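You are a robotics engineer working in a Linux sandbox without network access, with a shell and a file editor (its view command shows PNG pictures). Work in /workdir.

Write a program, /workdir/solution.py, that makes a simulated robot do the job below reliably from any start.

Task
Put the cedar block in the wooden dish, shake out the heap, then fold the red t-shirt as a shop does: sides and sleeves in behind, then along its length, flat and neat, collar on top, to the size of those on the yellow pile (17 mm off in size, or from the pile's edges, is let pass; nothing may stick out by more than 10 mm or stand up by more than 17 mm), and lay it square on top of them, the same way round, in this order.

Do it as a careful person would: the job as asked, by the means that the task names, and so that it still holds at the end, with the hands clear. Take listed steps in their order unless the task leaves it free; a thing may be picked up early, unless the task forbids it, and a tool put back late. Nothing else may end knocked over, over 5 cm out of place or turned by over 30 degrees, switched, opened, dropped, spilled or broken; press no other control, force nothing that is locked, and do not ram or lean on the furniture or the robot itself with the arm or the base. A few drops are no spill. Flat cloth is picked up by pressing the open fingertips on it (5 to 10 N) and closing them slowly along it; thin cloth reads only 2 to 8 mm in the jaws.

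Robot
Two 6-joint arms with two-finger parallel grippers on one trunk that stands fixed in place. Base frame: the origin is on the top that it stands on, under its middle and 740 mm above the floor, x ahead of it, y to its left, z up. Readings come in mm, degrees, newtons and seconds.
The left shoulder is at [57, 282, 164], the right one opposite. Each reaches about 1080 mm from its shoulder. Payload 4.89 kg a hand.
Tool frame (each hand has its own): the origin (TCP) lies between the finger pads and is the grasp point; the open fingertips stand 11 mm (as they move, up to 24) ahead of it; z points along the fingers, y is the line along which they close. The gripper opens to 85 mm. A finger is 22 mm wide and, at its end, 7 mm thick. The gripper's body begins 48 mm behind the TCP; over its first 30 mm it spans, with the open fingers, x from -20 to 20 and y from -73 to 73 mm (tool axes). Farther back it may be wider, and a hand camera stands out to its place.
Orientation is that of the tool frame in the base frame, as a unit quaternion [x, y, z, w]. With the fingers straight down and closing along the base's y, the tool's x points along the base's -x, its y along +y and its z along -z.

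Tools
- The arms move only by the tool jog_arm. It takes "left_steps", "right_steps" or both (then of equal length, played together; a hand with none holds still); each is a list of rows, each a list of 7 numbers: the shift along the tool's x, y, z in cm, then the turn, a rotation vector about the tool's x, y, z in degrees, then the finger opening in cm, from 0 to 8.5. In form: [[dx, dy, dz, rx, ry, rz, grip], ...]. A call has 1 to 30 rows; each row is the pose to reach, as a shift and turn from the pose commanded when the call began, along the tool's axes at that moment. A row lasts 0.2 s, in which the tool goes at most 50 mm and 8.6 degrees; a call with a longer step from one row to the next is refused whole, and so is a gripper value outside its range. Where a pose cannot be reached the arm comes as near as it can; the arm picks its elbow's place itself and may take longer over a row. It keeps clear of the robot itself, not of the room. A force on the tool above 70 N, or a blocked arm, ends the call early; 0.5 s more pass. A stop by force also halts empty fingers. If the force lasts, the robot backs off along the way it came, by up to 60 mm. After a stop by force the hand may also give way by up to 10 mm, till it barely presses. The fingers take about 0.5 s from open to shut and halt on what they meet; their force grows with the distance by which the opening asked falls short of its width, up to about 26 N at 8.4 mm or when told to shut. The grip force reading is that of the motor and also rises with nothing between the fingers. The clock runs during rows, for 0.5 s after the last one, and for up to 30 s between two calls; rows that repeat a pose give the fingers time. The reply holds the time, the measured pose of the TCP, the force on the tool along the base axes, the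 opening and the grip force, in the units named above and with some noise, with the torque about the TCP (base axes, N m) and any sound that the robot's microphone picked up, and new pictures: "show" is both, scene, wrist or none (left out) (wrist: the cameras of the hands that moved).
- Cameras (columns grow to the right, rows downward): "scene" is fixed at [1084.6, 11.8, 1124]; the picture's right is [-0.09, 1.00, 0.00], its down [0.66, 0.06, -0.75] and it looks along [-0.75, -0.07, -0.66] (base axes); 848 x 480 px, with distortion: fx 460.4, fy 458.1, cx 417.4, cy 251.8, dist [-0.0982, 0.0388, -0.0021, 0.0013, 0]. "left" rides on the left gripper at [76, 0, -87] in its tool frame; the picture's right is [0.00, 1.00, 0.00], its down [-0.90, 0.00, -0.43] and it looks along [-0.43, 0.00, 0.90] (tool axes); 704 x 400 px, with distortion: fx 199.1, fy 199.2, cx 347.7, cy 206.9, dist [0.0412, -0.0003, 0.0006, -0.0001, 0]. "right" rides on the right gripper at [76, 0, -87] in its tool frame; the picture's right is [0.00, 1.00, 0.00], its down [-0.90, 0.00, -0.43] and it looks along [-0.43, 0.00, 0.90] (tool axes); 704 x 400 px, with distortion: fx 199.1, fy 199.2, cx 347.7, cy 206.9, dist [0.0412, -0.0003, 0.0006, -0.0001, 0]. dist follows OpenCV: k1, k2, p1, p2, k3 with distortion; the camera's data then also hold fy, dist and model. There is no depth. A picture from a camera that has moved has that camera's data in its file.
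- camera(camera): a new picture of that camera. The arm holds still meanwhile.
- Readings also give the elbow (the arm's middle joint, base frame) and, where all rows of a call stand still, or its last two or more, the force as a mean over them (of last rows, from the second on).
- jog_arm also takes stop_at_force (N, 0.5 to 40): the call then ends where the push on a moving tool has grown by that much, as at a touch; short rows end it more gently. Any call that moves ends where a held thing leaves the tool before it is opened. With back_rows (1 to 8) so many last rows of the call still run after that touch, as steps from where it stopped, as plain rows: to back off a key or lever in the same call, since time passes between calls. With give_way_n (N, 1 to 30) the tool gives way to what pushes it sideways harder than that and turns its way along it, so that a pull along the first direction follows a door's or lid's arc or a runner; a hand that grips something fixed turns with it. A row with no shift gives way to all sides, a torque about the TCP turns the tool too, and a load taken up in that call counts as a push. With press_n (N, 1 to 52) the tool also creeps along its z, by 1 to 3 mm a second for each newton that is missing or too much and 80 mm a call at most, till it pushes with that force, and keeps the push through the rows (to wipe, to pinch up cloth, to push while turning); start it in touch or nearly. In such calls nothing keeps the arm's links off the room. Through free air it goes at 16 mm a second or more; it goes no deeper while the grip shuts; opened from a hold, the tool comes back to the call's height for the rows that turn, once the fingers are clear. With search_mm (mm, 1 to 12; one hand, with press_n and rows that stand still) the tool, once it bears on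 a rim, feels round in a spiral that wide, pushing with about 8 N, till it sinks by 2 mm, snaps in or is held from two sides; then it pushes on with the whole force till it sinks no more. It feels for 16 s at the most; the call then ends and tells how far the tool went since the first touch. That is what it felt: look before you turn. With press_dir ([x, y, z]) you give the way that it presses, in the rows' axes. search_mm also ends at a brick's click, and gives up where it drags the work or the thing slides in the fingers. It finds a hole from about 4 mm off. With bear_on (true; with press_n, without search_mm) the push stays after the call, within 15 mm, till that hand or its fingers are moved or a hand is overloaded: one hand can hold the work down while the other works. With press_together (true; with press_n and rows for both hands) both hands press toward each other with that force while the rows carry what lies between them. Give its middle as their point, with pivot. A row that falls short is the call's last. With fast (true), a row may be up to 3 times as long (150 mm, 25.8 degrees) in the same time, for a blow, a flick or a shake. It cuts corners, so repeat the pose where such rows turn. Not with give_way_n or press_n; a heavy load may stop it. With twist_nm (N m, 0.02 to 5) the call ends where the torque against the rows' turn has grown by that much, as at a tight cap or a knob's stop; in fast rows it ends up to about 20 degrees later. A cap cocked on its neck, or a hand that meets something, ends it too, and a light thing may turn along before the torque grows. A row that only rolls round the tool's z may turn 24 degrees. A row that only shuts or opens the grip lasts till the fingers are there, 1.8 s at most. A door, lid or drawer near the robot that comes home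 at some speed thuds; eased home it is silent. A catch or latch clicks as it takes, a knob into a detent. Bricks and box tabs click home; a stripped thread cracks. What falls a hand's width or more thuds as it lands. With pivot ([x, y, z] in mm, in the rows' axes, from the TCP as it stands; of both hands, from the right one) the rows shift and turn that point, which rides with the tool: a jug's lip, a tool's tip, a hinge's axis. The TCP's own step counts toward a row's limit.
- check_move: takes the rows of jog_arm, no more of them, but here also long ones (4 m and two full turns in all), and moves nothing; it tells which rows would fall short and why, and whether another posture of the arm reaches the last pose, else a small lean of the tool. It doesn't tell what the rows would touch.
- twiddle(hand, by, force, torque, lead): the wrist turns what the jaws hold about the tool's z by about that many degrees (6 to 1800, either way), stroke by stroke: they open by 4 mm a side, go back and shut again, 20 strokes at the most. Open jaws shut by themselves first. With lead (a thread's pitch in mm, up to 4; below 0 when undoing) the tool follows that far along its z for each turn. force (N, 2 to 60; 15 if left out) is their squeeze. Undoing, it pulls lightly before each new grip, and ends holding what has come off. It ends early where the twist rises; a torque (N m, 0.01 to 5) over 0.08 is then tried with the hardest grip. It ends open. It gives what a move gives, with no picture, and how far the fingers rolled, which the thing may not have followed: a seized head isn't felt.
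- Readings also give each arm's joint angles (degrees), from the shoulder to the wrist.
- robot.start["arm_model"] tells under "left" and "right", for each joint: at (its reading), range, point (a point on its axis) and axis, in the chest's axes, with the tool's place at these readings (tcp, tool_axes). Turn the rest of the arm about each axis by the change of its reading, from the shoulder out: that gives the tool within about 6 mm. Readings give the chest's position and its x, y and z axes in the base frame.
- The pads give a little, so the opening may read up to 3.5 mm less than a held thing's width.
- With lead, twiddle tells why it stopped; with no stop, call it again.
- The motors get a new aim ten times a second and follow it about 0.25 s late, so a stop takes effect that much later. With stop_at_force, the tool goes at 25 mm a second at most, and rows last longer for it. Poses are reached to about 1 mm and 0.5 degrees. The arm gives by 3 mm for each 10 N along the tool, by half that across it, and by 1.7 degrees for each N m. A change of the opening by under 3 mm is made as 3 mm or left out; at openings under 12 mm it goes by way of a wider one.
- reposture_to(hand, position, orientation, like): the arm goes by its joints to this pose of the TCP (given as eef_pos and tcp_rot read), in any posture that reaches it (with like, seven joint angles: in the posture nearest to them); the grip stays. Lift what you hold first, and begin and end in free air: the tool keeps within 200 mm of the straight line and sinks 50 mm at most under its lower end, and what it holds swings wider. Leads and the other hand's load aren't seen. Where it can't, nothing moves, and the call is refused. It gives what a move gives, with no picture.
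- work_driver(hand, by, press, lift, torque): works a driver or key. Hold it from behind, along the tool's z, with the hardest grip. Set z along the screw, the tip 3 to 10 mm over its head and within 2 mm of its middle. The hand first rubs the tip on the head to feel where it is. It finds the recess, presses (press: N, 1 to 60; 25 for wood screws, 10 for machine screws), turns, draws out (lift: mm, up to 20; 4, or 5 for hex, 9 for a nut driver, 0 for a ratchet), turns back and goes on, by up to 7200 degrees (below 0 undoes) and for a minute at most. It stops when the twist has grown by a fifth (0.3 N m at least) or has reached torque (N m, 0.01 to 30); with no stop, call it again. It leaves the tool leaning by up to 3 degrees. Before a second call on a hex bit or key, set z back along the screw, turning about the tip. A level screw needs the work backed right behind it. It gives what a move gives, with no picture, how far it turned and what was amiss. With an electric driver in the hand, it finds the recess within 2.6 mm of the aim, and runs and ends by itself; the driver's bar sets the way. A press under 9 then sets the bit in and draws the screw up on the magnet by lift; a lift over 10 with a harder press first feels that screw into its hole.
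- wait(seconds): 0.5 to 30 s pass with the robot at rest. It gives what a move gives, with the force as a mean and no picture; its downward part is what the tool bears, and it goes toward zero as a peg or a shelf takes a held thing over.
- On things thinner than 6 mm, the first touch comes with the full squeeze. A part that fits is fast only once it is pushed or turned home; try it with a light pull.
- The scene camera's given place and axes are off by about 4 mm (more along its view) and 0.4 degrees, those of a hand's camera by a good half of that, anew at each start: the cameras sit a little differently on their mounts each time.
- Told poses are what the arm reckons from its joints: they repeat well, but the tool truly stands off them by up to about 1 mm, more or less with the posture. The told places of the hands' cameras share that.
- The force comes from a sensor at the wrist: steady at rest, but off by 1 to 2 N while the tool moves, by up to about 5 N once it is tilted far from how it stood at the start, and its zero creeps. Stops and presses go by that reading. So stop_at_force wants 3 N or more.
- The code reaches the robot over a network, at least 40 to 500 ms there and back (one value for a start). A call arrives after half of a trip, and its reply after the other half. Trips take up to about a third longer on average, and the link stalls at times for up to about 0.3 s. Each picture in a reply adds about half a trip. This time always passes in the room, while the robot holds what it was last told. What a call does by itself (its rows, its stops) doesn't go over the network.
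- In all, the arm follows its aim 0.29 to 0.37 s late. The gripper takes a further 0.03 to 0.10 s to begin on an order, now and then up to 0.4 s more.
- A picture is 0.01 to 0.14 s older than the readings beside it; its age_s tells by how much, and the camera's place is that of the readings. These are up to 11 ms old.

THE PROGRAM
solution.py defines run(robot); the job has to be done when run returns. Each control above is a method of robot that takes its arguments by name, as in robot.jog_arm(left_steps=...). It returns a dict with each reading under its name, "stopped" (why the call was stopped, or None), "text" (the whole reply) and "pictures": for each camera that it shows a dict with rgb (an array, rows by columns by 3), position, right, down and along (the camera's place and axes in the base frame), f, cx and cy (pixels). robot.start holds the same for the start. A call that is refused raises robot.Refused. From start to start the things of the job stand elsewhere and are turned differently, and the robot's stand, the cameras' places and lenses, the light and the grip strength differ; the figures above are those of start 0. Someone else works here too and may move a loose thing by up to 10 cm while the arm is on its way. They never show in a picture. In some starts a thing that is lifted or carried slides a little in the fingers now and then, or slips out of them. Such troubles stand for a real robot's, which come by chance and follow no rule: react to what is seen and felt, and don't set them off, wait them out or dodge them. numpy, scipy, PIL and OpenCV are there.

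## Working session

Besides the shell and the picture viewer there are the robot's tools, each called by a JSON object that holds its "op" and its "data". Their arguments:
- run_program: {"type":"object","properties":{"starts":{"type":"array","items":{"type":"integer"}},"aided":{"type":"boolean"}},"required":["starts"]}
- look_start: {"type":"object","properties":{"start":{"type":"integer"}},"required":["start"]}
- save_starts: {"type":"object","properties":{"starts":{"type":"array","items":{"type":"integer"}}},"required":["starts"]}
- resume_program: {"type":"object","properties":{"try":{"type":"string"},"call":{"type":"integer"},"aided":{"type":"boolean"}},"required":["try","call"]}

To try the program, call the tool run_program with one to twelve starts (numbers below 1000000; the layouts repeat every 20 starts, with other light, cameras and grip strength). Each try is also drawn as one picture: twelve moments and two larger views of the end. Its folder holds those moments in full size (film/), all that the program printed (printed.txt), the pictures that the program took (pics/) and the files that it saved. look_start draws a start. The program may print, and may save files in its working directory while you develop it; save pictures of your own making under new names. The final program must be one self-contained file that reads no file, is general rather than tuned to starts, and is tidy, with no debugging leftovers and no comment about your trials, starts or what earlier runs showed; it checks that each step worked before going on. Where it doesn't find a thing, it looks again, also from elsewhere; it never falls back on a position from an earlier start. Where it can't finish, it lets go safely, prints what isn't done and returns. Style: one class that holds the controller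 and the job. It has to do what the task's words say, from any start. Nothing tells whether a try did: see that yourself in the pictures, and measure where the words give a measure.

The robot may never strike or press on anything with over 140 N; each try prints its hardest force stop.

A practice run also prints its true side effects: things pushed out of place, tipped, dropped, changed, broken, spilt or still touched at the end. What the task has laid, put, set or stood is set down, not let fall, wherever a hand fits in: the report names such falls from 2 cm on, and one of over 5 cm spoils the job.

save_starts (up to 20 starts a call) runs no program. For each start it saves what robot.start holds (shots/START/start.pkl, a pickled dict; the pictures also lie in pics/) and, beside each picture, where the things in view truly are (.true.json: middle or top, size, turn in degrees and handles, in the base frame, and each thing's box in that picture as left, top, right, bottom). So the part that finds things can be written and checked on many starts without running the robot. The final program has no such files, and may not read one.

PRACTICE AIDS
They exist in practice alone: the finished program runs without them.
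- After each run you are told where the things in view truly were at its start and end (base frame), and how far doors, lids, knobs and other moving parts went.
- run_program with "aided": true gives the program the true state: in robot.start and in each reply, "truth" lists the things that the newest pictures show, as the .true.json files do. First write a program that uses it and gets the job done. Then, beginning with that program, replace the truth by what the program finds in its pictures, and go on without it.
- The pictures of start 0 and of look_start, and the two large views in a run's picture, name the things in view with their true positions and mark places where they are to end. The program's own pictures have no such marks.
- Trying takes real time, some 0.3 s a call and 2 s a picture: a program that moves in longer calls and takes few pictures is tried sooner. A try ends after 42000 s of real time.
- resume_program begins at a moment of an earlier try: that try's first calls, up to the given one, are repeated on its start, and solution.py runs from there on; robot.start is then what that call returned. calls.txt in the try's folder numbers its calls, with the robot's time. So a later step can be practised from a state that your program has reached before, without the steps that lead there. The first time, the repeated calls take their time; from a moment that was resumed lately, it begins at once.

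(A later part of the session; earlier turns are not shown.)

```bash
cd /workdir && cat src/c_job.py
```

```text
# ---------------------------------------------------------------------------- the job

PARKED = {"left": pose((520, 420), 280, 0, 85), "right": pose((470, -300), 280, 0, 85)}
ASIDE = {"left": pose((520, 570), 280, 0, 85), "right": pose((480, -520), 280, 0, 85)}
PILE_SIZE, PILE_TOP = vec(229, 189), 42
DISH_SIZE, DISH_FLOOR = vec(160, 110), 6
BLOCK_SIZE, BLOCK_HEIGHT = vec(65, 35), 18
ROPE = np.array([(0, 40), (200, 120), (440, 60), (440, -60), (200, -120), (0, -40)], float)


def other(hand):
    return HANDS[hand == "left"]


class ShirtFolder:
    def __init__(self, robot):
        self.robot = robot
        self.reply = robot.start
        self.at = {hand: self.measured(hand) for hand in HANDS}
        self.edge = 650.0
        self.pile = self.dish = None
        self.holding = ()
        self.ends = []
        self.luck = np.random.default_rng(0)

    # ------------------------------------------------------------------------ moving

    def measured(self, hand):
        axes = Rotation.from_quat(self.reply[hand + "_tcp_rot"]).as_matrix()
        lean = -unit(axes[:2, 2]) * np.degrees(np.arccos(np.clip(-axes[2, 2], -1, 1)))
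        joints = self.reply[hand + "_joint angles"]
        rough = (joints[0] - joints[6]) * (1 if hand == "right" else -1)
        yaw = rough + wrap(bearing(-(tilting(lean).T @ axes)[:2, 0]) - rough)
        opening = min(self.opening(hand), 85) * (self.opening(hand) > 12)
        return np.r_[self.reply[hand + "_eef_pos"] + axes[:, 2] * finger_reach(opening), yaw, lean, opening]

    def opening(self, hand):
        return self.reply[hand + "_opening"]

    def plan(self, goals, step=45, exact=""):
        """Rows through each hand's list of poses, and the least clearance on the way.

        The wrists lean as they need to, except where exact says: at the "end" or in "all" rows.
        """
        count = max(len(poses) for poses in goals.values())
        corners = {hand: np.array(([self.at[hand]] + list(goals.get(hand, [self.at[hand]] * count)))) for hand in HANDS}
        counts = np.maximum(*(rows_needed(corners[hand], step, 7.5) for hand in HANDS))
        paths = {hand: spread(corners[hand], counts) for hand in HANDS}
        for hand in goals:
            paths[hand][1:, 6] = np.repeat(corners[hand][1:, 6], counts)
        fixed = np.zeros(counts.sum() + 1, bool)
        fixed[[0, -1]] = True, exact == "end"
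        for hand in goals:
            if exact != "all" and pair_room(paths, self.edge)[~fixed].min(initial=99) < 12:
                others = arm_shape(other(hand), paths[other(hand)])[0]
                paths[hand] = best_leans(hand, paths[hand], fixed, others, self.edge)
        counts = np.maximum(*(rows_needed(paths[hand], max(step + 1, 47), 8) for hand in HANDS))
        paths = {hand: spread(paths[hand], counts) for hand in HANDS}
        room = pair_room(paths, self.edge)
        return {hand: paths[hand][1:] for hand in goals}, room.min() - min(room[0], 0)

    def play(self, paths, room, **options):
        """Send planned rows to the arms. Tells whether they ended at a touch that was asked for."""
        if room < -6:
            raise RuntimeError("the arms have no room for a move")
        count = max(len(path) for path in paths.values())
        most = 29 if max(np.ptp(path[:, 3]) for path in paths.values()) < 140 else 18
        for rows in np.array_split(np.arange(count), -(-count // most)):
            steps = {}
            for hand, path in paths.items():
                tcp, axes = tool_frames(path[rows])
                back = Rotation.from_quat(self.reply[hand + "_tcp_rot"]).inv()
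                shifts = back.apply(tcp - self.reply[hand + "_eef_pos"])
                turns = (back * Rotation.from_matrix(axes)).as_rotvec(degrees=True)
                steps[hand + "_steps"] = np.column_stack([shifts / 10, turns, path[rows, 6] / 10])
            if any(length(step[0, :3]) > 4.9 or length(step[0, 3:6]) > 8.4 for step in steps.values()):
                steps = {name: np.vstack([step[0] * ([0.5] * 6 + [1]), step]) for name, step in steps.items()}
            self.reply = self.robot.jog_arm(**{name: step.tolist() for name, step in steps.items()}, **options)
            short = False
            for hand, path in paths.items():
                self.at[hand] = path[rows[-1]]
                behind = length(tool_frames(path[rows[-1:]])[0][0] - self.reply[hand + "_eef_pos"]) > 15
                if self.reply["stopped"] or behind:
                    self.at[hand] = self.measured(hand)
                    self.at[hand][6] *= hand not in self.holding
                    short = True
            if self.reply["stopped"] and "stop_at_force" in options:
                return True
            if short:
                raise RuntimeError(self.reply["stopped"] or "an arm fell short of its pose")
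        return False

    def move(self, goals, step=45, exact="", **options):
        return self.play(*self.plan(goals, step, exact), **options)

    def travel(self, goals, exact=""):
        """Rise, cross over and come down to a pose for each hand, the hands taking turns if they must."""
        up = {hand: changed(self.at[hand], max(125 - self.at[hand][2], 0)) for hand in goals}
        over = {hand: changed(goal, max(125 - goal[2], 0)) for hand, goal in goals.items()}
        parked = {hand: changed(PARKED[hand], opening=goal[6]) for hand, goal in goals.items()}
        detours = [[]] + [[{**up, hand: over[hand]}] for hand in goals if len(goals) > 1] + [[parked]]
        detours += [[{**up, hand: parked[hand]}, {**over, hand: parked[hand]}] for hand in goals if len(goals) > 1]
        plans = []
        for detour in detours:
            stops = [self.at, up] + detour + [over, goals]
            stops = [b for a, b in zip(stops, stops[1:]) if any(abs(a[hand] - b[hand]).max() > 0.1 for hand in goals)]
            if not stops:
                return
            plans.append(self.plan({hand: [stop[hand] for stop in stops] for hand in goals}, exact=exact))
            if plans[-1][1] > 0:
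                break
        self.play(*max(plans, key=lambda plan: plan[1]))

    # ------------------------------------------------------------------------ looking

    def picture(self, hand):
        return self.robot.camera(camera=hand)["pictures"][hand]

    def look(self, hand, place, height):
        """A picture from so high above a place, with the other hand out of the way."""
        view = pose(place + vec(60, 0), height, 0, 85, (8, 0))
        clear = ASIDE if (place[1] > 0) == (hand == "right") and abs(place[1]) > 40 else PARKED
        with suppress(RuntimeError):
            self.travel({hand: view, other(hand): clear[other(hand)]})
        return self.picture(hand)

    def search(self, name, find, hand, place, height):
        """Look for a thing from above a place, then from other places."""
        for shift in ((0, 0, 0), (-70, 70, 40), (-70, -90, 40), (50, 0, 70)):
            found = find(self.look(hand, place + shift[:2], height + shift[2]))
            if found is not None:
                return found
        raise RuntimeError(f"the {name} is not to be seen")

    def on_table(self, picture, height):
        colour, seen = plan_view(picture, height)
        return colour, seen, GRID[..., 0] < self.edge + 25

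    def find_pile(self, picture):
        colour, seen, table = self.on_table(picture, PILE_TOP - 8)
        pile = best_box(is_yellow(colour) & table, seen, PILE_SIZE, 35)
        if pile is not None:
            ahead, aside = np.moveaxis(in_box(pile, GRID), -1, 0)
            near, far = (colour[..., 2][(abs(ahead - end) < 22) & (abs(aside) < 45)].std() for end in (72, -72))
            pile.angle += 180 * (far > near)
        return pile

    def find_dish(self, picture):
        colour, seen, table = self.on_table(picture, 20)
        return best_box((colour @ vec(-2, 1, 0.5) < -0.33) & table, seen, DISH_SIZE, 22)

    def find_block(self, picture):
        """The block, and the height of what it stands on: the pile, the dish or the top."""
        for support, floor in ((self.pile, PILE_TOP), (self.dish, DISH_FLOOR), (None, 0)):
            colour, seen, table = self.on_table(picture, floor + BLOCK_HEIGHT - 3)
            block = best_box((colour[..., 0] > 0.33) & table, seen, BLOCK_SIZE, 21)
            if block is not None and (support is None or (abs(in_box(support, block.middle)) < support.size / 2).all()):
                block.floor = floor
                return block
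        return None

    def find_cloth(self, picture):
        colour, seen, table = self.on_table(picture, 3)
        found = patches(ndimage.binary_closing(is_red(colour) & seen & table, iterations=2), 9000)
        if not found:
            return None
        cloth = read_shirt(colour, found[0])
        cloth.middle, cloth.whole = GRID[cloth.mask].mean(0), in_view(cloth.mask, seen)
        return cloth

    def see_shirt(self):
        cloth = self.search("shirt", self.find_cloth, "right", vec(self.edge - 270, -120), 470)
        if not cloth.whole:
            place = np.clip(cloth.middle + (30, 0), (170, -300), (520, 30))
            cloth = self.search("shirt", self.find_cloth, "right", place, 480)
        return cloth

    def survey(self):
        self.travel({"left": pose((500, 250), 420, 0, 85, (8, 0)), "right": pose((430, -300), 470, 0, 85, (6, 0))})
        first, from_left = self.picture("right"), self.picture("left")
        self.travel({"right": pose((540, -160), 470, 0, 85, (6, 0))})
        self.edge = front_edge(first, self.picture("right"))
        self.dish = self.find_dish(first) or self.search("dish", self.find_dish, "right", vec(self.edge - 170, -460), 350)
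        self.pile = self.find_pile(from_left) or self.search("pile", self.find_pile, "left", vec(self.edge - 170, 230), 380)

    # ------------------------------------------------------------------------ the block

    def one_hand_stance(self, hand, places, height, yaws, opening):
        """For each place, the hand's best pose there while the other is aside, and its cost."""
        pitches = vec(0, 12, -12, 24, -24, 34, -34)
        options = stance_options(places, height, np.tile(yaws, (len(places), 1)), pitches, opening)
        balls, room = arm_room(hand, options.reshape(-1, 7) + HALF_WAY_DOWN, self.edge)
        room = np.minimum(room, ball_gap(balls, arm_shape(other(hand), ASIDE[other(hand)][None])[0]) - 8)
        cost = cramp(room).reshape(len(places), -1) + length(options[..., 4:6]) ** 2 / 40 + abs(options[..., 3]) / 90
        return options[np.arange(len(places)), cost.argmin(1)], cost.min(1)

    def grip_on(self, box, height, opening):
        yaws = wrap(2 * box.angle) / 2 + vec(0, 180, -180)
        return self.one_hand_stance("right", box.middle[None], height, yaws, opening)[0][0]

    def move_block(self):
        block = self.search("block", self.find_block, "right", self.pile.middle, 260)
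        for _ in range(3):
            grip = self.grip_on(block, block.floor + 5, 60)
            self.travel({"left": ASIDE["left"], "right": changed(grip, 60)}, "end")
            before, block = block, self.find_block(self.picture("right")) or block
            if length(block.middle - before.middle) < 15:
                break
        grip = self.grip_on(block, block.floor + 5, 60)
        self.travel({"right": changed(grip, 30)}, "end")
        self.move({"right": [grip]}, 12, "all", stop_at_force=8)
        self.move({"right": [changed(self.at["right"], opening=0)]}, exact="all")
        self.holding = ("right",)
        self.check_grip("block", 12)
        for _ in range(4):
            down = self.grip_on(self.dish, DISH_FLOOR, 0)
            self.travel({"right": changed(down, 120, 85 * heading(down[3]))})
            self.check_grip("block", 12)
            before, self.dish = self.dish, self.find_dish(self.picture("right")) or self.dish
            if length(self.dish.middle - before.middle) > 20:
                continue
            down = self.grip_on(self.dish, DISH_FLOOR, 0)
            self.move({"right": [changed(down, 70), changed(down, 30)]}, 30, "end")
            self.move({"right": [changed(down, -2)]}, 4, "all", stop_at_force=4)
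            if self.at["right"][2] < DISH_FLOOR + 14:
                break
        self.release(self.opening("right") + 14)

    # ------------------------------------------------------------------------ holding cloth

    def check_grip(self, name="cloth", least=1.0):
        for hand in self.holding:
            if self.opening(hand) < least:
                raise RuntimeError(f"the {name} is not in the {hand} hand")

    def release(self, opening=20, away=(0, 0)):
        hands, self.holding = self.holding, ()
        self.move({hand: [changed(self.at[hand], opening=opening)] * 2 + [changed(self.at[hand], 50, away, opening)]
                   for hand in hands}, 30)

    def pinch(self, stance):
        """Press the open fingertips on the cloth and close them along it."""
        self.travel({**{hand: ASIDE[hand] for hand in HANDS}, **{h: changed(p, HOVER) for h, p in stance.items()}}, "end")
        steps = ((12, None), (6, None), (2, None), (0, None), (0, None), (0, 23), (0, 13), (0, 0), (0, 0))
        self.move({hand: [changed(goal, rise, opening=opening) for rise, opening in steps]
                   for hand, goal in stance.items()}, exact="all")
        self.holding = tuple(stance)
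        self.check_grip()

    def hold(self):
        """The held edge: its middle (x, y, z), the bearing of the line between the hands, and its width."""
        pair = np.array([self.at[hand][:3] for hand in self.holding])
        if len(pair) == 1:
            return np.r_[pair[0], 90, 0]
        return np.r_[pair.mean(0), line_of(pair), length(pair[0, :2] - pair[1, :2])]

    def carried(self, stops):
        """The hands' poses that take the held edge through stops, given as hold() gives them."""
        now = self.hold()
        stops = np.vstack([now, stops])
        if len(self.holding) == 1:
            stops[:, 3:] = now[3:]
        stops = spread(stops, np.maximum(np.ceil(abs(np.diff(stops[:, 3])) / 18), 1).astype(int))[1:]
        return {hand: [pose(stop[:2] + (0.5 if hand == "left" else -0.5) * stop[4] * heading(stop[3]), stop[2],
                            self.at[hand][3] + stop[3] - now[3]) for stop in stops] for hand in self.holding}

    def carry(self, stops, step=45, **options):
        self.move(self.carried(stops), step, **options)
        self.check_grip()

    def hang(self, height, width=None):
        """Lift the cloth clear over the middle of the top, pull it taut between two hands and shake it."""
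        start = self.hold()
        aside = {("left",): -10, ("right",): -130}.get(self.holding, -100)
        hanging = vec(min(self.edge - 130, 450), aside, height, 90, width or start[4])
        self.carry([start + (0, 0, 70, 0, 0), (start + hanging) / 2 + (0, 0, 90, 0, 0), hanging])
        if len(self.holding) == 2 and not width:
            self.carry([np.r_[hanging[:4], 520]], 16, stop_at_force=3)
            hanging = self.hold() - (0, 0, 0, 0, 12)
        jerks = [(0, 0, 50), (0, 0, -35), (0, 0, -35), (40, 0, 50), (-30, 0, -35), (-30, 0, -35), (30, 0, 40)]
        self.carry([hanging] + [hanging + (*jerk, 0, 0) for jerk in jerks] + [hanging] * 4, 140, fast=True)

    def plan_lay(self, cloth, later, width, side=1):
        """Where to end a lay (best first), so that the cloth lies free and can be reached later.

        The cloth's outline and the later pairs of places (each a list of choices) are given as
        (out from the held edge, along it toward the left hand).
        """
        taken = self.pile.mask | self.dish.mask | (GRID[..., 0] < 10)
        for foot, radius in (((-7, 0), 70), ((60, 420), 90), ((60, -420), 90)):
            taken = taken | (length(GRID - foot) < radius)
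        free = depth_in(~taken)
        deep = cloth[:, 0].max()
        points = np.vstack([along(np.vstack([cloth, cloth[0]]), 35), along(np.array([(0, 0), (deep, 0)]), 70)])
        ends = np.array([(0, width / 2), (0, -width / 2)])
        tasks = [([ends + (share * (deep + 130), 0)], share * deep + 7) for share in (0, 1, 0.5, 0.2)]
        tasks += [(choices, 0) for choices in later]

        def laid(lays, local):
            line = heading(lays[:, None, 2])
            return lays[:, None, :2] - side * leftward(line) * local[:, :1] + line * local[:, 1:]

        def best(lays):
            cost = np.zeros(len(lays))
            for drag, weight, overhang in ((0, 1, 1), (70, 0.2, 0.03)):
                where = laid(lays, points + (drag, 0))
                cost += weight * (np.maximum(30 - sample(free, where), 0) ** 2).sum(1) / 100
                cost += overhang * (np.maximum(where[..., 0] - self.edge + 25, 0) ** 2).sum(1) / 100
            cost += (length(laid(lays, points).mean(1) - (self.edge - 280, -140)) / 100) ** 2
            for count, (choices, height) in enumerate(tasks):
                keep = np.argsort(cost)[:900 // (count + 1)]
                lays, cost = lays[keep], cost[keep]
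                pitches = (0, 24, -24) if height < 20 else (0, 22, -22, 44, -44)
                cost += np.min([best_stances(laid(lays, np.array(pair, float)), height, self.edge, (0,), pitches)[1]
                                for pair in choices], 0)
            return lays[np.argsort(cost)]

        def lattice(*axes):
            return np.stack(np.meshgrid(*axes), -1).reshape(-1, 3).astype(float)

        rough = best(lattice(np.arange(60, 620, 45), np.arange(-400, 200, 45), np.arange(-30, 211, 15)))
        fine = best(rough[0] + lattice(np.arange(-24, 25, 12), np.arange(-24, 25, 12), (-7, 0, 7)))
        return np.vstack([fine[:2], rough[:12]])

    def lay(self, cloth, later=(), side=1):
        """Lower the hanging cloth while drawing it over the top, and let go."""
        width = self.hold()[4]
        deep = cloth[:, 0].max()
        for x, y, line in self.plan_lay(cloth, later, max(width, 130), side):
            out = -side * leftward(heading(line))
            stops = [np.r_[(x, y) + out * far, height, line, width]
                     for far, height in ((deep + 130, deep + 25), (22, 20), (0, 7))]
            if self.plan(self.carried(stops))[1] > 2:
                break
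        self.carry([stops[0]] * 3, 35)
        self.carry(stops[1:], 35)
        self.ends = [self.at[hand][:2] for hand in self.holding]
        self.release(away=-8 * out)

    # ------------------------------------------------------------------------ shaking out

    def draw_out(self, shirt):
        """Pick the heap up by one of its tips, shake it and draw it out over the top."""
        corners = tips(shirt.mask)
        places = np.array([inside(shirt.depth, corner, 12) for corner in corners])
        liking = length(corners - (self.edge - 250, -140)) / 15 - length(corners - shirt.middle) / 10
        choices = []
        for hand, yaws in (("left", np.arange(-120, 31, 30)), ("right", np.arange(-30, 121, 30))):
            stances, cost = self.one_hand_stance(hand, places, 0.5, yaws, 44)
            cost += liking + self.luck.normal(0, 1, len(cost))
            choices.append((cost.min(), hand, stances[cost.argmin()]))
        _, hand, stance = min(choices, key=lambda choice: choice[0])
        self.pinch({hand: stance})
        self.hang(490)
        self.lay(ROPE, [[[(0, 0), (420, 0)], [(420, 0), (0, 0)]]])

    def stance_for(self, pair, twists=(0, 30, -30)):
        stances, cost = best_stances(np.array([pair], float), 0.5, self.edge, twists, (0, 12, -12, 24, -24))
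        return dict(zip(HANDS, stances[0])), cost[0]

    def open_up(self, shirt):
        """Take cloth that shows no known edge by an end that was held last and the tip farthest from there."""
        corners = tips(shirt.mask)
        ends = [corners[length(corners - end).argmin()] for end in self.ends]
        if len(ends) == 1:
            far = corners[length(corners - ends[0]).argmax()]
        else:
            far = corners[abs((corners - ends[0]) @ leftward(unit(ends[1] - ends[0]))).argmax()]
        choices = []
        for end in ends:
            pair = [inside(shirt.depth, place, 12) for place in (end, far)]
            bias = self.luck.uniform(0, 10) + max(220 - length(end - far), 0)
            choices += [(stance, cost + bias) for stance, cost in map(self.stance_for, (pair, pair[::-1]))]
        stance, cost = min(choices, key=lambda choice: choice[1])
        if cost > 900:
            return self.draw_out(shirt)
        self.pinch(stance)
        self.hang(470)
        half = self.hold()[4] / 2
        deep = np.clip(560 - half, 330, 430)
        self.lay(np.array([(0, half + 20), (deep, 150), (deep, -150), (0, -half - 20)]))

    def relay(self, shirt, by_top):
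        """Take the shirt by its shoulders or its hem and lay it anew.

        It ends face up with the collar toward the robot, or face down with the hem toward it.
        Where that would cross the arms, it is laid sideways so that the hands can change places.
        """
        held = vec(384, 118) if by_top else vec(14, 134)
        pair = [inside(shirt.depth, place, 13) for place in placed(shirt.fit, [held, held * FLIP])]
        pair = pair[::-1] if shirt.face_up else pair
        (stance, cost), (crossed, crossed_cost) = self.stance_for(pair), self.stance_for(pair[::-1])
        right_way = cost < 900 or cost < crossed_cost
        if min(cost, crossed_cost) > 900:
            return self.draw_out(shirt)
        self.pinch(stance if right_way else crossed)
        self.hang(440)
        cloth = (SHIRT - (held[0], 0)) * (-1 if by_top else 1, 1)
        shoulders = np.array([(0, 118), (0, -118)]) + (0 if by_top else 370, 0)
        if not right_way:
            later = [[shoulders[::-1]]]
        elif by_top:
            later = [[[(0, v), (372, v)], [(372, v), (0, v)]] for v in (85, -85)] + [[[(180, 70), (180, -70)]]]
        else:
            later = [[shoulders]]
        self.lay(cloth, later)
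        return right_way and by_top

    def shake_out(self):
        ready = False
        for _ in range(9):
            try:
                shirt = self.see_shirt()
                if ready and shirt.face_up and min(shirt.top, shirt.hem) > 0.8:
                    return shirt
                ready = False
                if shirt.top > 0.7 and shirt.overlap > 0.78:
                    ready = self.relay(shirt, True)
                elif shirt.hem > 0.68:
                    self.relay(shirt, False)
                elif self.ends:
                    self.open_up(shirt)
                else:
                    self.draw_out(shirt)
            except RuntimeError as trouble:
                self.recover(trouble)
        raise RuntimeError("the shirt does not come to lie flat")

    def recover(self, trouble):
        """Set down whatever is still in the hands after a step went wrong."""
        print("setback:", trouble)
        empty = [hand for hand in self.holding if self.opening(hand) < 1]
        self.holding = tuple(hand for hand in self.holding if hand not in empty)
        if self.holding and self.hold()[2] > 60:
            if empty:
                self.travel({hand: ASIDE[hand] for hand in empty})
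            self.hang(490)
            self.lay(ROPE)
        elif self.holding or empty:
            self.holding += tuple(empty)
            self.release()

    def clear_pile(self):
        for _ in range(5):
            try:
                self.move_block()
            except RuntimeError as trouble:
                print("setback:", trouble)
                if self.holding:
                    self.release(60)
            self.dish = self.search("dish", self.find_dish, "right", self.dish.middle, 240)
            block = self.find_block(self.picture("right"))
            if block is not None and block.floor == DISH_FLOOR:
                return
        raise RuntimeError("the block is not in the dish")
```

```bash
cd /workdir && cat dev/exp/foldlib.py
```

```text
def truth_all():
    t=DEV.truth.get('red t-shirt'); return t and {k:(_r(np.array(v)) if isinstance(v,list) else v) for k,v in t.items() if k in('top_z','corners','own_corners','neck')}
def mkbox(c,a,size):
    b=SimpleNamespace(middle=vec(*c[:2]),angle=a,size=size); b.mask=(abs(in_box(b,GRID))<size/2).all(-1); return b
def setup2(J):
    J.edge=626.; DEV.step='fold'; DEV.quiet=False; J.pile=mkbox((453,229),183.,PILE_SIZE); J.dish=mkbox((490,-513),172,DISH_SIZE)
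    ShirtFolder.pinch=pinch2
class Fr:
    "origin at the hem end of a straight edge, a = toward the collar, b = into the cloth"
    def __init__(s,o,a,sg): s.o,s.a,s.sg=o,a,sg; s.b=leftward(a)*sg
    def loc(s,p): d=np.asarray(p,float)[...,:2]-s.o; return np.stack([d@s.a,d@s.b],-1)
    def at(s,q): q=np.asarray(q,float); return s.o+q[...,:1]*s.a+q[...,1:]*s.b
def refine(F,m,lo=20,hi=370):
    pts=border(m)
    for tol in(45,15,6):
        q=F.loc(pts); s=(q[:,0]>lo)&(q[:,0]<hi)&(abs(q[:,1])<tol); k,c=np.polyfit(q[s,0],q[s,1],1); F=Fr(F.o+F.b*c,unit(F.a+F.b*k),F.sg)
    q=F.loc(pts); s=(q[:,1]>25)&(q[:,1]<160)&(q[:,0]<80); return Fr(F.o+F.a*np.median(q[s,0]),F.a,F.sg)
def snap(J,name,F,mid,h=380,z=6,hand='right',fix=None,box=(0,434,189)):
    place=F.at(mid); p=J.look(hand,np.clip(place,(230,-330),(520,330)),h); colour,seen=plan_view(p,z); m=patches(ndimage.binary_closing(is_red(colour)&seen&(GRID[...,0]<J.edge+25),iterations=2),9000)[0]
    if fix: F=refine(F,m,*fix)
    q=F.loc(GRID[m]); prof=[]
    for u in(15,60,120,180,220,260,300,340,375,395):
        s=abs(q[:,0]-u)<4
        if s.any(): prof.append('%d:%d/%d'%(u,q[s,1].min(),q[s,1].max()))
    note(name,'F',_r(F.o),_r(bearing(F.a)),F.sg,'u %d..%d'%(q[:,0].min(),q[:,0].max()),' '.join(prof),truth_all())
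    R=F.at([(box[0],0),(box[1],0),(box[1],box[2]),(box[0],box[2])]); w=260 if box[0]==0 else 180
    dev_save(name,dev_draw(p,[R[:1],R],(),name,height=z,box=(place[0]-w,place[0]+w,place[1]-w,place[1]+w),s=w/210)); return m,F
def pinch2(J,stance,drift=(0,0),z=0):
    J.travel({**{hand: ASIDE[hand] for hand in HANDS}, **{h: changed(p, HOVER+z) for h, p in stance.items()}}, "end")
    o=max(p[6] for p in stance.values()); steps=[(12,o),(6,o),(2,o),(0,o),(0,o),(0,(o+13)/2),(0,13),(0,0),(0,0)]
    J.move({h:[changed(g,rise,np.array(drift)*(o-max(op,4))/2,op) for rise,op in steps] for h,g in stance.items()},exact='all'); J.holding=tuple(stance); note('pinched',dev_state(J)); J.check_grip()
def sweep(J,way,far=34,op=20,rise=0):
    hands,J.holding=J.holding,(); note('release',dev_state(J))
    J.move({h:[changed(J.at[h],0,way*4,op),changed(J.at[h],0,way*8,op)]+[changed(J.at[h],rise*f,way*(8+f*(far-8)),op) for f in(.33,.66,1)]+[changed(J.at[h],50,way*(far+10),op)] for h in hands},30)
def fold_over(J,places,targets,land=(8,8),arc=.75,tilt=0,opening=32,far=34):
    "places: the middle of the bite; targets: where the foot of the bite goes"
    places,targets=np.array(places),np.array(targets); way=unit((targets-places).sum(0)); best=None
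    for o in([0,1],[1,0]):
        tw=wrap(2*(bearing(way)+90-line_of(places[o])))/2
        st,c=best_stances(places[o][None],.5,J.edge,(tw,),(0,12,-12,24,-24),opening); c=c+best_stances(targets[o][None],8,J.edge,(tw,),(0,22,-22,44,-44),opening)[1]
        if best is None or c[0]<best[0]: best=c[0],st[0],o
    c,st,o=best; note('fold stance',_r(c),_r(st))
    J.pinch(dict(zip(HANDS,st)),way); goals={}
    for h,k in zip(HANDS,o):
        a=J.at[h]; r=length(targets[k]-a[:2])/2
        goals[h]=[pose(a[:2]+(targets[k]-a[:2])*(1-np.cos(t))/2,max(arc*r,28)*np.sin(t)+land[k]*(t/np.pi)**.5,a[3],0,a[4:6]*(1-t/np.pi)+way*tilt*t/np.pi) for t in np.linspace(0,np.pi,15)[1:]]
        goals[h]+=[goals[h][-1]]
    J.move(goals,30); J.check_grip(); sweep(J,way,far)
def second_side(J,F,m,W=(174,185),bite=28,**k):
    depth=depth_in(m); pts=border(m); q=F.loc(pts); s=q[:,0]>220
    cuff=pts[s][(q[s]@vec(.1,1)).argmax()]; side=np.median(q[(q[:,0]>15)&(q[:,0]<60)&(q[:,1]>150),1]); c=F.loc(cuff)
    foot=np.array([(16,side-bite),(c[0],c[1]-bite-4)]); note('side',_r(foot))
    fold_over(J,F.at(foot+(0,14)),F.at(foot*FLIP+2*np.outer(W,(0,1))),**k)
def hem_up(J,F,m,fold=200,**k):
    q=F.loc(GRID[m]); mid=lambda us:np.median([(q[abs(q[:,0]-u)<4,1].max()+q[abs(q[:,0]-u)<4,1].min())/2 for u in us]); c0,c1=mid((15,30,60)),mid((340,360,380))
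    foot=np.array([(28,c0-66),(28,c0+66)],float); fold_over(J,F.at(foot-(14,0)),F.at(foot*(-1,1)+(2*fold,c1-c0)),**k)
def transfer(J,F,m,land=13,far=34,half=70,drag=25,bite=28):
    q=F.loc(GRID[m]); lo,hi=q[:,0].min(),q[:,0].max(); c=np.median([(q[abs(q[:,0]-u)<4,1].max()+q[abs(q[:,0]-u)<4,1].min())/2 for u in(250,300,350,380)])
    e=np.mean([q[abs(q[:,1]-c-v)<10,0].max() for v in(half,-half)]); e=min(e,hi-10); note('packet',lo,hi,c,e)
    pair=F.at([(e-bite+14,c+half*F.sg),(e-bite+14,c-half*F.sg)]); st,cost=J.stance_for(pair,(0,)); note('stance',_r(st),cost)
    J.pinch(st,-F.a); s=J.hold(); L=e-bite-lo; out=np.r_[-F.a,0,0,0]; Z=vec(0,0,1,0,0)
    P=J.pile; d=heading(P.angle); line=P.angle-90; end=e-bite-(lo+hi)/2
    stop=lambda k,z:np.r_[P.middle+d*k,PILE_TOP+z,line,s[4]]; k0=end-L-drag
    J.carry([s+out*10+Z*50,s+out*60+Z*140,s+out*120+Z*(L+PILE_TOP+50),stop(k0,L+50)]+[stop(k0,L+50)]*3,30)
    note('over pile',dev_state(J)); p=J.picture('left'); dev_save('hang',np.asarray(J.robot.camera(camera='scene')['pictures']['scene']['rgb'])[60:420,300:720,::-1])
    J.carry([stop(k0,L+15)]+[stop(k0+(L+drag)*f,land+(L+15-land)*g) for f,g in((.15,.94),(.35,.8),(.55,.62),(.75,.39),(.9,.17),(1,0),(1,0))],18)
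    sweep(J,d,far)
def final(J,name='final'):
    P=J.pile; F=Fr(P.middle-heading(P.angle)*(114.5+205)-leftward(heading(P.angle))*94.5,heading(P.angle),1)
    snap(J,name,F,(319.5,94.5),h=330,z=54,hand='left',box=(205,434,189))
    dev_save(name+'s',np.asarray(J.look('left',P.middle+(100,0),200)['rgb'])[...,::-1])
def ft(J): return ' '.join('%s o=%.1f z%.1f F%s T%s'%(h[0],J.opening(h),J.measured(h)[2],_r(np.array(J.reply[h+'_ft_force'])),_r(np.array(J.reply[h+'_torque'])*1000)) for h in HANDS)
def scoop(J,st,way,h=7,o=36,probe=False,z0=-.5):
    "st: stance with the middle of the bite; way: from the outer finger to the inner one"
    def at(g,gap,rise,op=None):
        t=np.arcsin(h/(gap+7)); p=changed(g,rise+z0-.5+(gap/2+7)*np.sin(t),way*(o-gap)/2,gap if op is None else op); p[4:6]-=way*np.degrees(t); return p
    J.travel({k:at(g,o,HOVER+8) for k,g in st.items()},'end')
    rows=[[(o,18),(o,12),(o,8),(o,8)],[(o,5),(o,5)],[(o,2),(o,2)],[(o,0),(o,0)],[(o-7,0),(o-14,0),(o-14,0)],[(13,0),(13,0)],[(10,1,0),(10,1,0)]]
    for r in rows if probe else [sum(rows,[])]:
        J.move({k:[at(g,*q) for q in r] for k,g in st.items()},exact='all'); note(r[-1],ft(J))
    J.holding=tuple(st); J.check_grip()
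def scene(J,name): dev_save(name,cv2.resize(np.asarray(J.robot.camera(camera='scene')['pictures']['scene']['rgb'])[200:420,340:620,::-1],None,fx=1.9,fy=1.9,interpolation=cv2.INTER_CUBIC)); note(name,truth_all())
def measure(F,m,half=70):
    q=F.loc(GRID[m]); lo,hi=q[:,0].min(),q[:,0].max(); c=np.median([(q[abs(q[:,0]-u)<4,1].max()+q[abs(q[:,0]-u)<4,1].min())/2 for u in(250,300,350,380)])
    e=[q[abs(q[:,1]-c-v*F.sg)<11,0].max() for v in(half,-half)]; note('packet',_r([lo,hi,c,e])); return lo,hi,c,np.array(e)
def onto_pile(J,out,d,end,L,land=13,far=34,drag=25):
    "out: from the hands along the lying packet; d: direction of laying; end: where the hands end, from the pile's middle along d; L: hanging length"
    s=J.hold(); out=np.r_[out,0,0,0]; Z=vec(0,0,1,0,0); P=J.pile; line=P.angle-90
    for h in HANDS: J.at[h]=J.at[h].copy()
    stop=lambda k,z:np.r_[P.middle+d*k,PILE_TOP+z,line,s[4]]; k0=end-L-drag
    J.carry([s+out*10+Z*50,s+out*60+Z*140,s+out*140+Z*(L+PILE_TOP+30),stop(k0,L+45)]+[stop(k0,L+45)]*3,30)
    note('over pile',dev_state(J)); scene(J,'hang')
    J.carry([stop(k0,L+15)]+[stop(k0+(L+drag)*f,land+(L+15-land)*g) for f,g in((.15,.94),(.35,.8),(.55,.62),(.75,.39),(.9,.17),(1,0),(1,0))],18)
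    scene(J,'laid'); sweep(J,d,far)
def transfer_z(J,F,m,half=70,bite=30,o=38,**k):
    lo,hi,c,e=measure(F,m,half); e=min(e.mean(),hi-8); pair=F.at([(e-bite+o/2,c+half*F.sg),(e-bite+o/2,c-half*F.sg)])
    st,cost=best_stances(pair[None],.5,J.edge,(0,),(0,12,-12),o); st=dict(zip(HANDS,st[0])); note('stance',_r(st),cost)
    scoop(J,st,-F.a,o=o,**k); s=J.hold(); J.carry([s+np.r_[-F.a*12,60,0,0]],25); scene(J,'lift'); note(ft(J))
    onto_pile(J,-F.a,heading(J.pile.angle),e-bite-(lo+hi)/2,e-bite-lo)
def transfer_y(J,F,m,half=66,bite=24,o=32):
    lo,hi,c,e=measure(F,m,half); pair=F.at([(lo+bite-o/2,c+half*F.sg),(lo+bite-o/2,c-half*F.sg)])
    st,cost=J.stance_for(pair,(0,)); note('stance',_r(st),cost)
    J.pinch(st,F.a); onto_pile(J,F.a,-heading(J.pile.angle),(hi-lo)/2-bite,hi-lo-bite)
def dry_hooks(W):
    global snap,scene,final
    def snap(J,name,F,mid,**k):
        J.look('right',F.at(mid),380); u0=190 if name in('half','moved') else 0
        return painted(F.at([(u0,0),(420,0),(420,185),(u0,185)])),F
    scene=lambda J,n:None; final=lambda J:None
def slip(J,way,op=14,path=((4,1),(10,3),(20,6),(32,12),(55,45))):
    hands,J.holding=J.holding,(); note('release',dev_state(J))
    J.move({h:[changed(J.at[h],0,way*0,op)]*2+[changed(J.at[h],z,way*k,op) for k,z in path] for h in hands},30)
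def fold_over(J,places,targets,land=(8,8),arc=.75,tilt=0,opening=32,far=34):
    "places: the middle of the bite; targets: where the foot of the bite goes"
    places,targets=np.array(places),np.array(targets); way=unit((targets-places).sum(0)); best=None
    for o in([0,1],[1,0]):
        tw=wrap(2*(bearing(way)+90-line_of(places[o])))/2
        st,c=best_stances(places[o][None],.5,J.edge,(tw,),(0,12,-12,24,-24),opening); c=c+best_stances(targets[o][None],8,J.edge,(tw,),(0,22,-22,44,-44),opening)[1]
        if best is None or c[0]<best[0]: best=c[0],st[0],o
    c,st,o=best; note('fold stance',_r(c),_r(st))
    J.pinch(dict(zip(HANDS,st)),way); goals={}
    for h,k in zip(HANDS,o):
        a=J.at[h]; r=length(targets[k]-a[:2])/2
        goals[h]=[pose(a[:2]+(targets[k]-a[:2])*(1-np.cos(t))/2,max(arc*r,28)*np.sin(t)+land[k]*(t/np.pi)**.5,a[3],0,a[4:6]*(1-t/np.pi)+way*tilt*t/np.pi) for t in np.linspace(0,np.pi,15)[1:]]
        goals[h]+=[goals[h][-1]]
    J.move(goals,30); J.check_grip(); slip(J,way) if tilt else sweep(J,way,far)
def hem_up(J,F,m,fold=200,bite=28,**k):
    q=F.loc(GRID[m]); mid=lambda us:np.median([(q[abs(q[:,0]-u)<4,1].max()+q[abs(q[:,0]-u)<4,1].min())/2 for u in us]); c0,c1=mid((15,30,60)),mid((340,360,380))
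    foot=np.array([(bite,c0-66),(bite,c0+66)],float); fold_over(J,F.at(foot-(bite/2,0)),F.at(foot*(-1,1)+(2*fold,c1-c0)),opening=bite+4,**k)
def transfer_y(J,F,m,half=66,bite=24,o=28,s=1):
    lo,hi,c,e=measure(F,m,half); pair=F.at([(lo+bite-o/2,c+half*F.sg*s),(lo+bite-o/2,c-half*F.sg*s)])
    st,cost=best_stances(pair[None],.5,J.edge,(0,),(0,12,-12,24,-24),o); st=dict(zip(HANDS,st[0])); note('stance',_r(st),cost)
    J.pinch(st,F.a); onto_pile(J,F.a,-heading(J.pile.angle)*s,(hi-lo)/2-bite,hi-lo-bite)
def collar_down(J,F,m,fold=200,bite=26,half=70,**k):
    q=F.loc(GRID[m]); mid=lambda us:np.median([(q[abs(q[:,0]-u)<4,1].max()+q[abs(q[:,0]-u)<4,1].min())/2 for u in us]); c0,c1=mid((15,30,60)),mid((340,360,380))
    e=np.mean([q[abs(q[:,1]-c1-v)<4,0].max() for v in(half,-half)]); note('shoulder',e,c0,c1)
    foot=np.array([(e-bite,c1-half),(e-bite,c1+half)],float); fold_over(J,F.at(foot+(bite/2+1,0)),F.at(foot*(-1,1)+(2*fold,c0-c1)),opening=bite+6,**k)
def scene(J,name): dev_save(name,cv2.resize(np.asarray(J.robot.camera(camera='scene')['pictures']['scene']['rgb'])[200:440,280:640,::-1],None,fx=1.5,fy=1.5,interpolation=cv2.INTER_CUBIC)); note(name,truth_all())
def onto_pile(J,out,d,end,L,land=13,far=34,drag=25,flip=True):
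    "out: from the hands along the lying packet; d: direction of laying; end: where the hands end, from the pile's middle along d; L: hanging length"
    s=J.hold(); out=np.r_[out,0,0,0]; Z=vec(0,0,1,0,0); P=J.pile; line=P.angle-90
    stop=lambda k,z:np.r_[P.middle+d*k,PILE_TOP+z,line,s[4]]; k0=end-L-drag
    J.carry([s+out*10+Z*50,s+out*60+Z*140,s+out*140+Z*(L+PILE_TOP+30),stop(k0,L+45)]+[stop(k0,L+45)]*3,30)
    note('over pile',dev_state(J)); scene(J,'hang')
    J.carry([stop(k0,L+15)]+[stop(k0+(L+drag)*f,land+(L+15-land)*g) for f,g in((.15,.94),(.35,.8),(.55,.62),(.75,.39),(.9,.17),(1,0),(1,0))],18)
    scene(J,'laid')
    if flip: sweep(J,d,far)
    else:
        hands,J.holding=J.holding,(); note('release',dev_state(J))
        J.move({h:[changed(J.at[h],0,d*k,op) for k,op in((4,14),(9,24),(16,38),(16,38))]+[changed(J.at[h],50,d*20,38)] for h in hands},30)
def transfer_v(J,F,m,half=70,bite=30,o=36,s=1,**k):
    lo,hi,c,e=measure(F,m,half); e=min(e.mean(),hi-6); pair=F.at([(e-bite+o/2,c+half*F.sg*s),(e-bite+o/2,c-half*F.sg*s)])
    st,cost=best_stances(pair[None],.5,J.edge,(0,),(0,12,-12),o); st=dict(zip(HANDS,st[0])); note('stance',_r(st),cost)
    scoop(J,st,-F.a,o=o,**k); q=J.hold(); J.carry([q+np.r_[-F.a*12,60,0,0]],25); scene(J,'lift'); note(ft(J))
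    onto_pile(J,-F.a,-heading(J.pile.angle)*s,e-bite-(lo+hi)/2,e-bite-lo,flip=False,land=12)
def transfer_v(J,F,m,half=70,bite=56,o=44,s=1,z=1.5):
    lo,hi,c,e=measure(F,m,half); e=min(e.mean(),hi-8); pair=F.at([(e-bite+o/2,c+half*F.sg*s),(e-bite+o/2,c-half*F.sg*s)])
    st,cost=best_stances(pair[None],z,J.edge,(0,),(0,12,-12),o); st=dict(zip(HANDS,st[0])); note('stance',_r(st),cost)
    J.pinch(st,-F.a); q=J.hold(); J.carry([q+np.r_[-F.a*12,60,0,0]],25); scene(J,'lift'); note(ft(J))
    onto_pile(J,-F.a,-heading(J.pile.angle)*s,e-bite-(lo+hi)/2,e-bite-lo,flip=False,land=12)
def pinch2(J,stance,drift=(0,0),z=0):
    J.travel({**{hand: ASIDE[hand] for hand in HANDS}, **{h: changed(p, HOVER+z) for h, p in stance.items()}}, "end")
    o=max(p[6] for p in stance.values()); steps=[(12,o),(6,o),(2,o),(0,o),(0,o)]+[(0,g) for g in np.linspace(o,13,round((o-13)/9)+1)[1:]]+[(0,0),(0,0)]
    J.move({h:[changed(g,rise,np.array(drift)*(o-max(op,4))/2,op) for rise,op in steps] for h,g in stance.items()},exact='all'); J.holding=tuple(stance); note('pinched',dev_state(J)); J.check_grip()
def scoop(J,st,ways,h=5,o=32,probe=False,z0=0):
    def at(k,gap,rise,op=None):
        t=np.arcsin(h/(max(gap,16)+7)); p=changed(st[k],rise+z0-.5+(gap/2+7)*np.sin(t),ways[k]*(o-gap)/2,gap if op is None else op); p[4:6]-=ways[k]*np.degrees(t); return p
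    J.travel({k:at(k,o,HOVER+8) for k in st},'end')
    rows=[[(o,18),(o,12),(o,8),(o,8)],[(o,4),(o,2),(o,2)],[(o,0),(o,0)],[(o-6,0),(o-12,0),(o-12,0)],[(13,0),(13,0)],[(10,1,0),(10,1,0)]]
    for r in rows if probe else [sum(rows,[])]:
        J.play(J.plan({k:[at(k,*q) for q in r] for k in st},exact='all')[0],0); note(r[-1],ft(J))
    J.holding=tuple(st); J.check_grip()
def transfer_s(J,F,m,back=58,bite=24,o=32,s=1,land=9,drag=25,**k):
    lo,hi,c,e=measure(F,m); q=F.loc(GRID[m]); u=hi-back; v=q[abs(q[:,0]-u)<11,1]; v0,v1=v.min(),v.max()
    pair=F.at([(u,v1-bite+o/2),(u,v0+bite-o/2)][::F.sg*s]); inward=unit(pair[1]-pair[0]); ways={'left':inward,'right':-inward}
    st,cost=best_stances(pair[None],.5,J.edge,(90,-90),(0,12,-12),o); st=dict(zip(HANDS,st[0])); note('stance',_r(st),cost,u,v0,v1)
    scoop(J,st,ways,o=o,**k); q=J.hold(); J.carry([q+np.r_[-F.a*12,60,0,4]],25); scene(J,'lift'); note(ft(J))
    d=-heading(J.pile.angle)*s; end=u-(lo+hi)/2; L=u-lo
    s=J.hold(); out=np.r_[-F.a,0,0,0]; Z=vec(0,0,1,0,0); P=J.pile; line=P.angle-90
    stop=lambda k,z:np.r_[P.middle+d*k,PILE_TOP+z,line,s[4]]; k0=end-L-drag
    J.carry([s+out*50+Z*80,s+out*120+Z*(L+PILE_TOP-20),stop(k0,L+45)]+[stop(k0,L+45)]*3,30)
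    note('over pile',dev_state(J)); scene(J,'hang')
    J.carry([stop(k0,L+15)]+[stop(k0+(L+drag)*f,land+(L+15-land)*g) for f,g in((.15,.94),(.35,.8),(.55,.62),(.75,.39),(.9,.17),(1,0),(1,0))],18)
    scene(J,'laid'); hands,J.holding=J.holding,(); note('release',dev_state(J)); w={'left':heading(line),'right':-heading(line)}
    J.move({h:[changed(J.at[h],0,w[h]*k,op) for k,op in((4,14),(9,24),(14,34),(14,34))]+[changed(J.at[h],50,w[h]*18,34)] for h in hands},30)
def packet_frame(m,a):
    "frame with u=200 at the fold end, v=0 at the side, sg=1"
    b=rectangle(m); ang=b.angle+90*np.round(wrap(a-b.angle)/90); pts=border(m)
    for _ in range(3):
        q=(pts-b.middle)@np.stack([heading(ang),heading(ang+90)],1); ks=[]
        for s in(1,-1):
            k=(abs(q[:,0]+10)<75)&(q[:,1]*s>60); ks.append(np.polyfit(q[k,0],q[k,1],1)[0])
        ang+=np.degrees(np.mean(ks))
    k=(abs(q[:,1])<65)&(q[:,0]<0); u0=np.median(q[k,0]); k=(abs(q[:,0])<70)&(q[:,1]<-60); v0=np.median(q[k,1])
    return Fr(b.middle+heading(ang)*(u0-200)+heading(ang+90)*v0,heading(ang),1)
def transfer_t(J,F,m,stops,half=68,bite=26,o=30,land=11):
    lo,hi,c,e=measure(F,m,half); lo=200; pair=F.at([(lo+bite-o/2,c-half*F.sg),(lo+bite-o/2,c+half*F.sg)])
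    st,cost=best_stances(pair[None],1,J.edge,(0,),(0,12,-12,24,-24),o); st=dict(zip(HANDS,st[0])); note('stance',_r(st),cost)
    J.pinch(st,F.a); s=J.hold(); P=J.pile; d=-heading(P.angle); line=P.angle-90; end=(hi-lo)/2-bite
    for k,part in enumerate(stops):
        J.carry([np.r_[P.middle+d*(end+a)+leftward(d)*b,z,line+t,s[4]] for a,b,z,t in part],20); scene(J,'drag%d'%k)
    J.carry([np.r_[P.middle+d*end,PILE_TOP+land,line,s[4]]],15)
    hands,J.holding=J.holding,(); note('release',dev_state(J))
    J.move({h:[changed(J.at[h],0,d*k,op) for k,op in((4,14),(9,24),(14,34),(14,34))]+[changed(J.at[h],50,d*18,34)] for h in hands},30)
```

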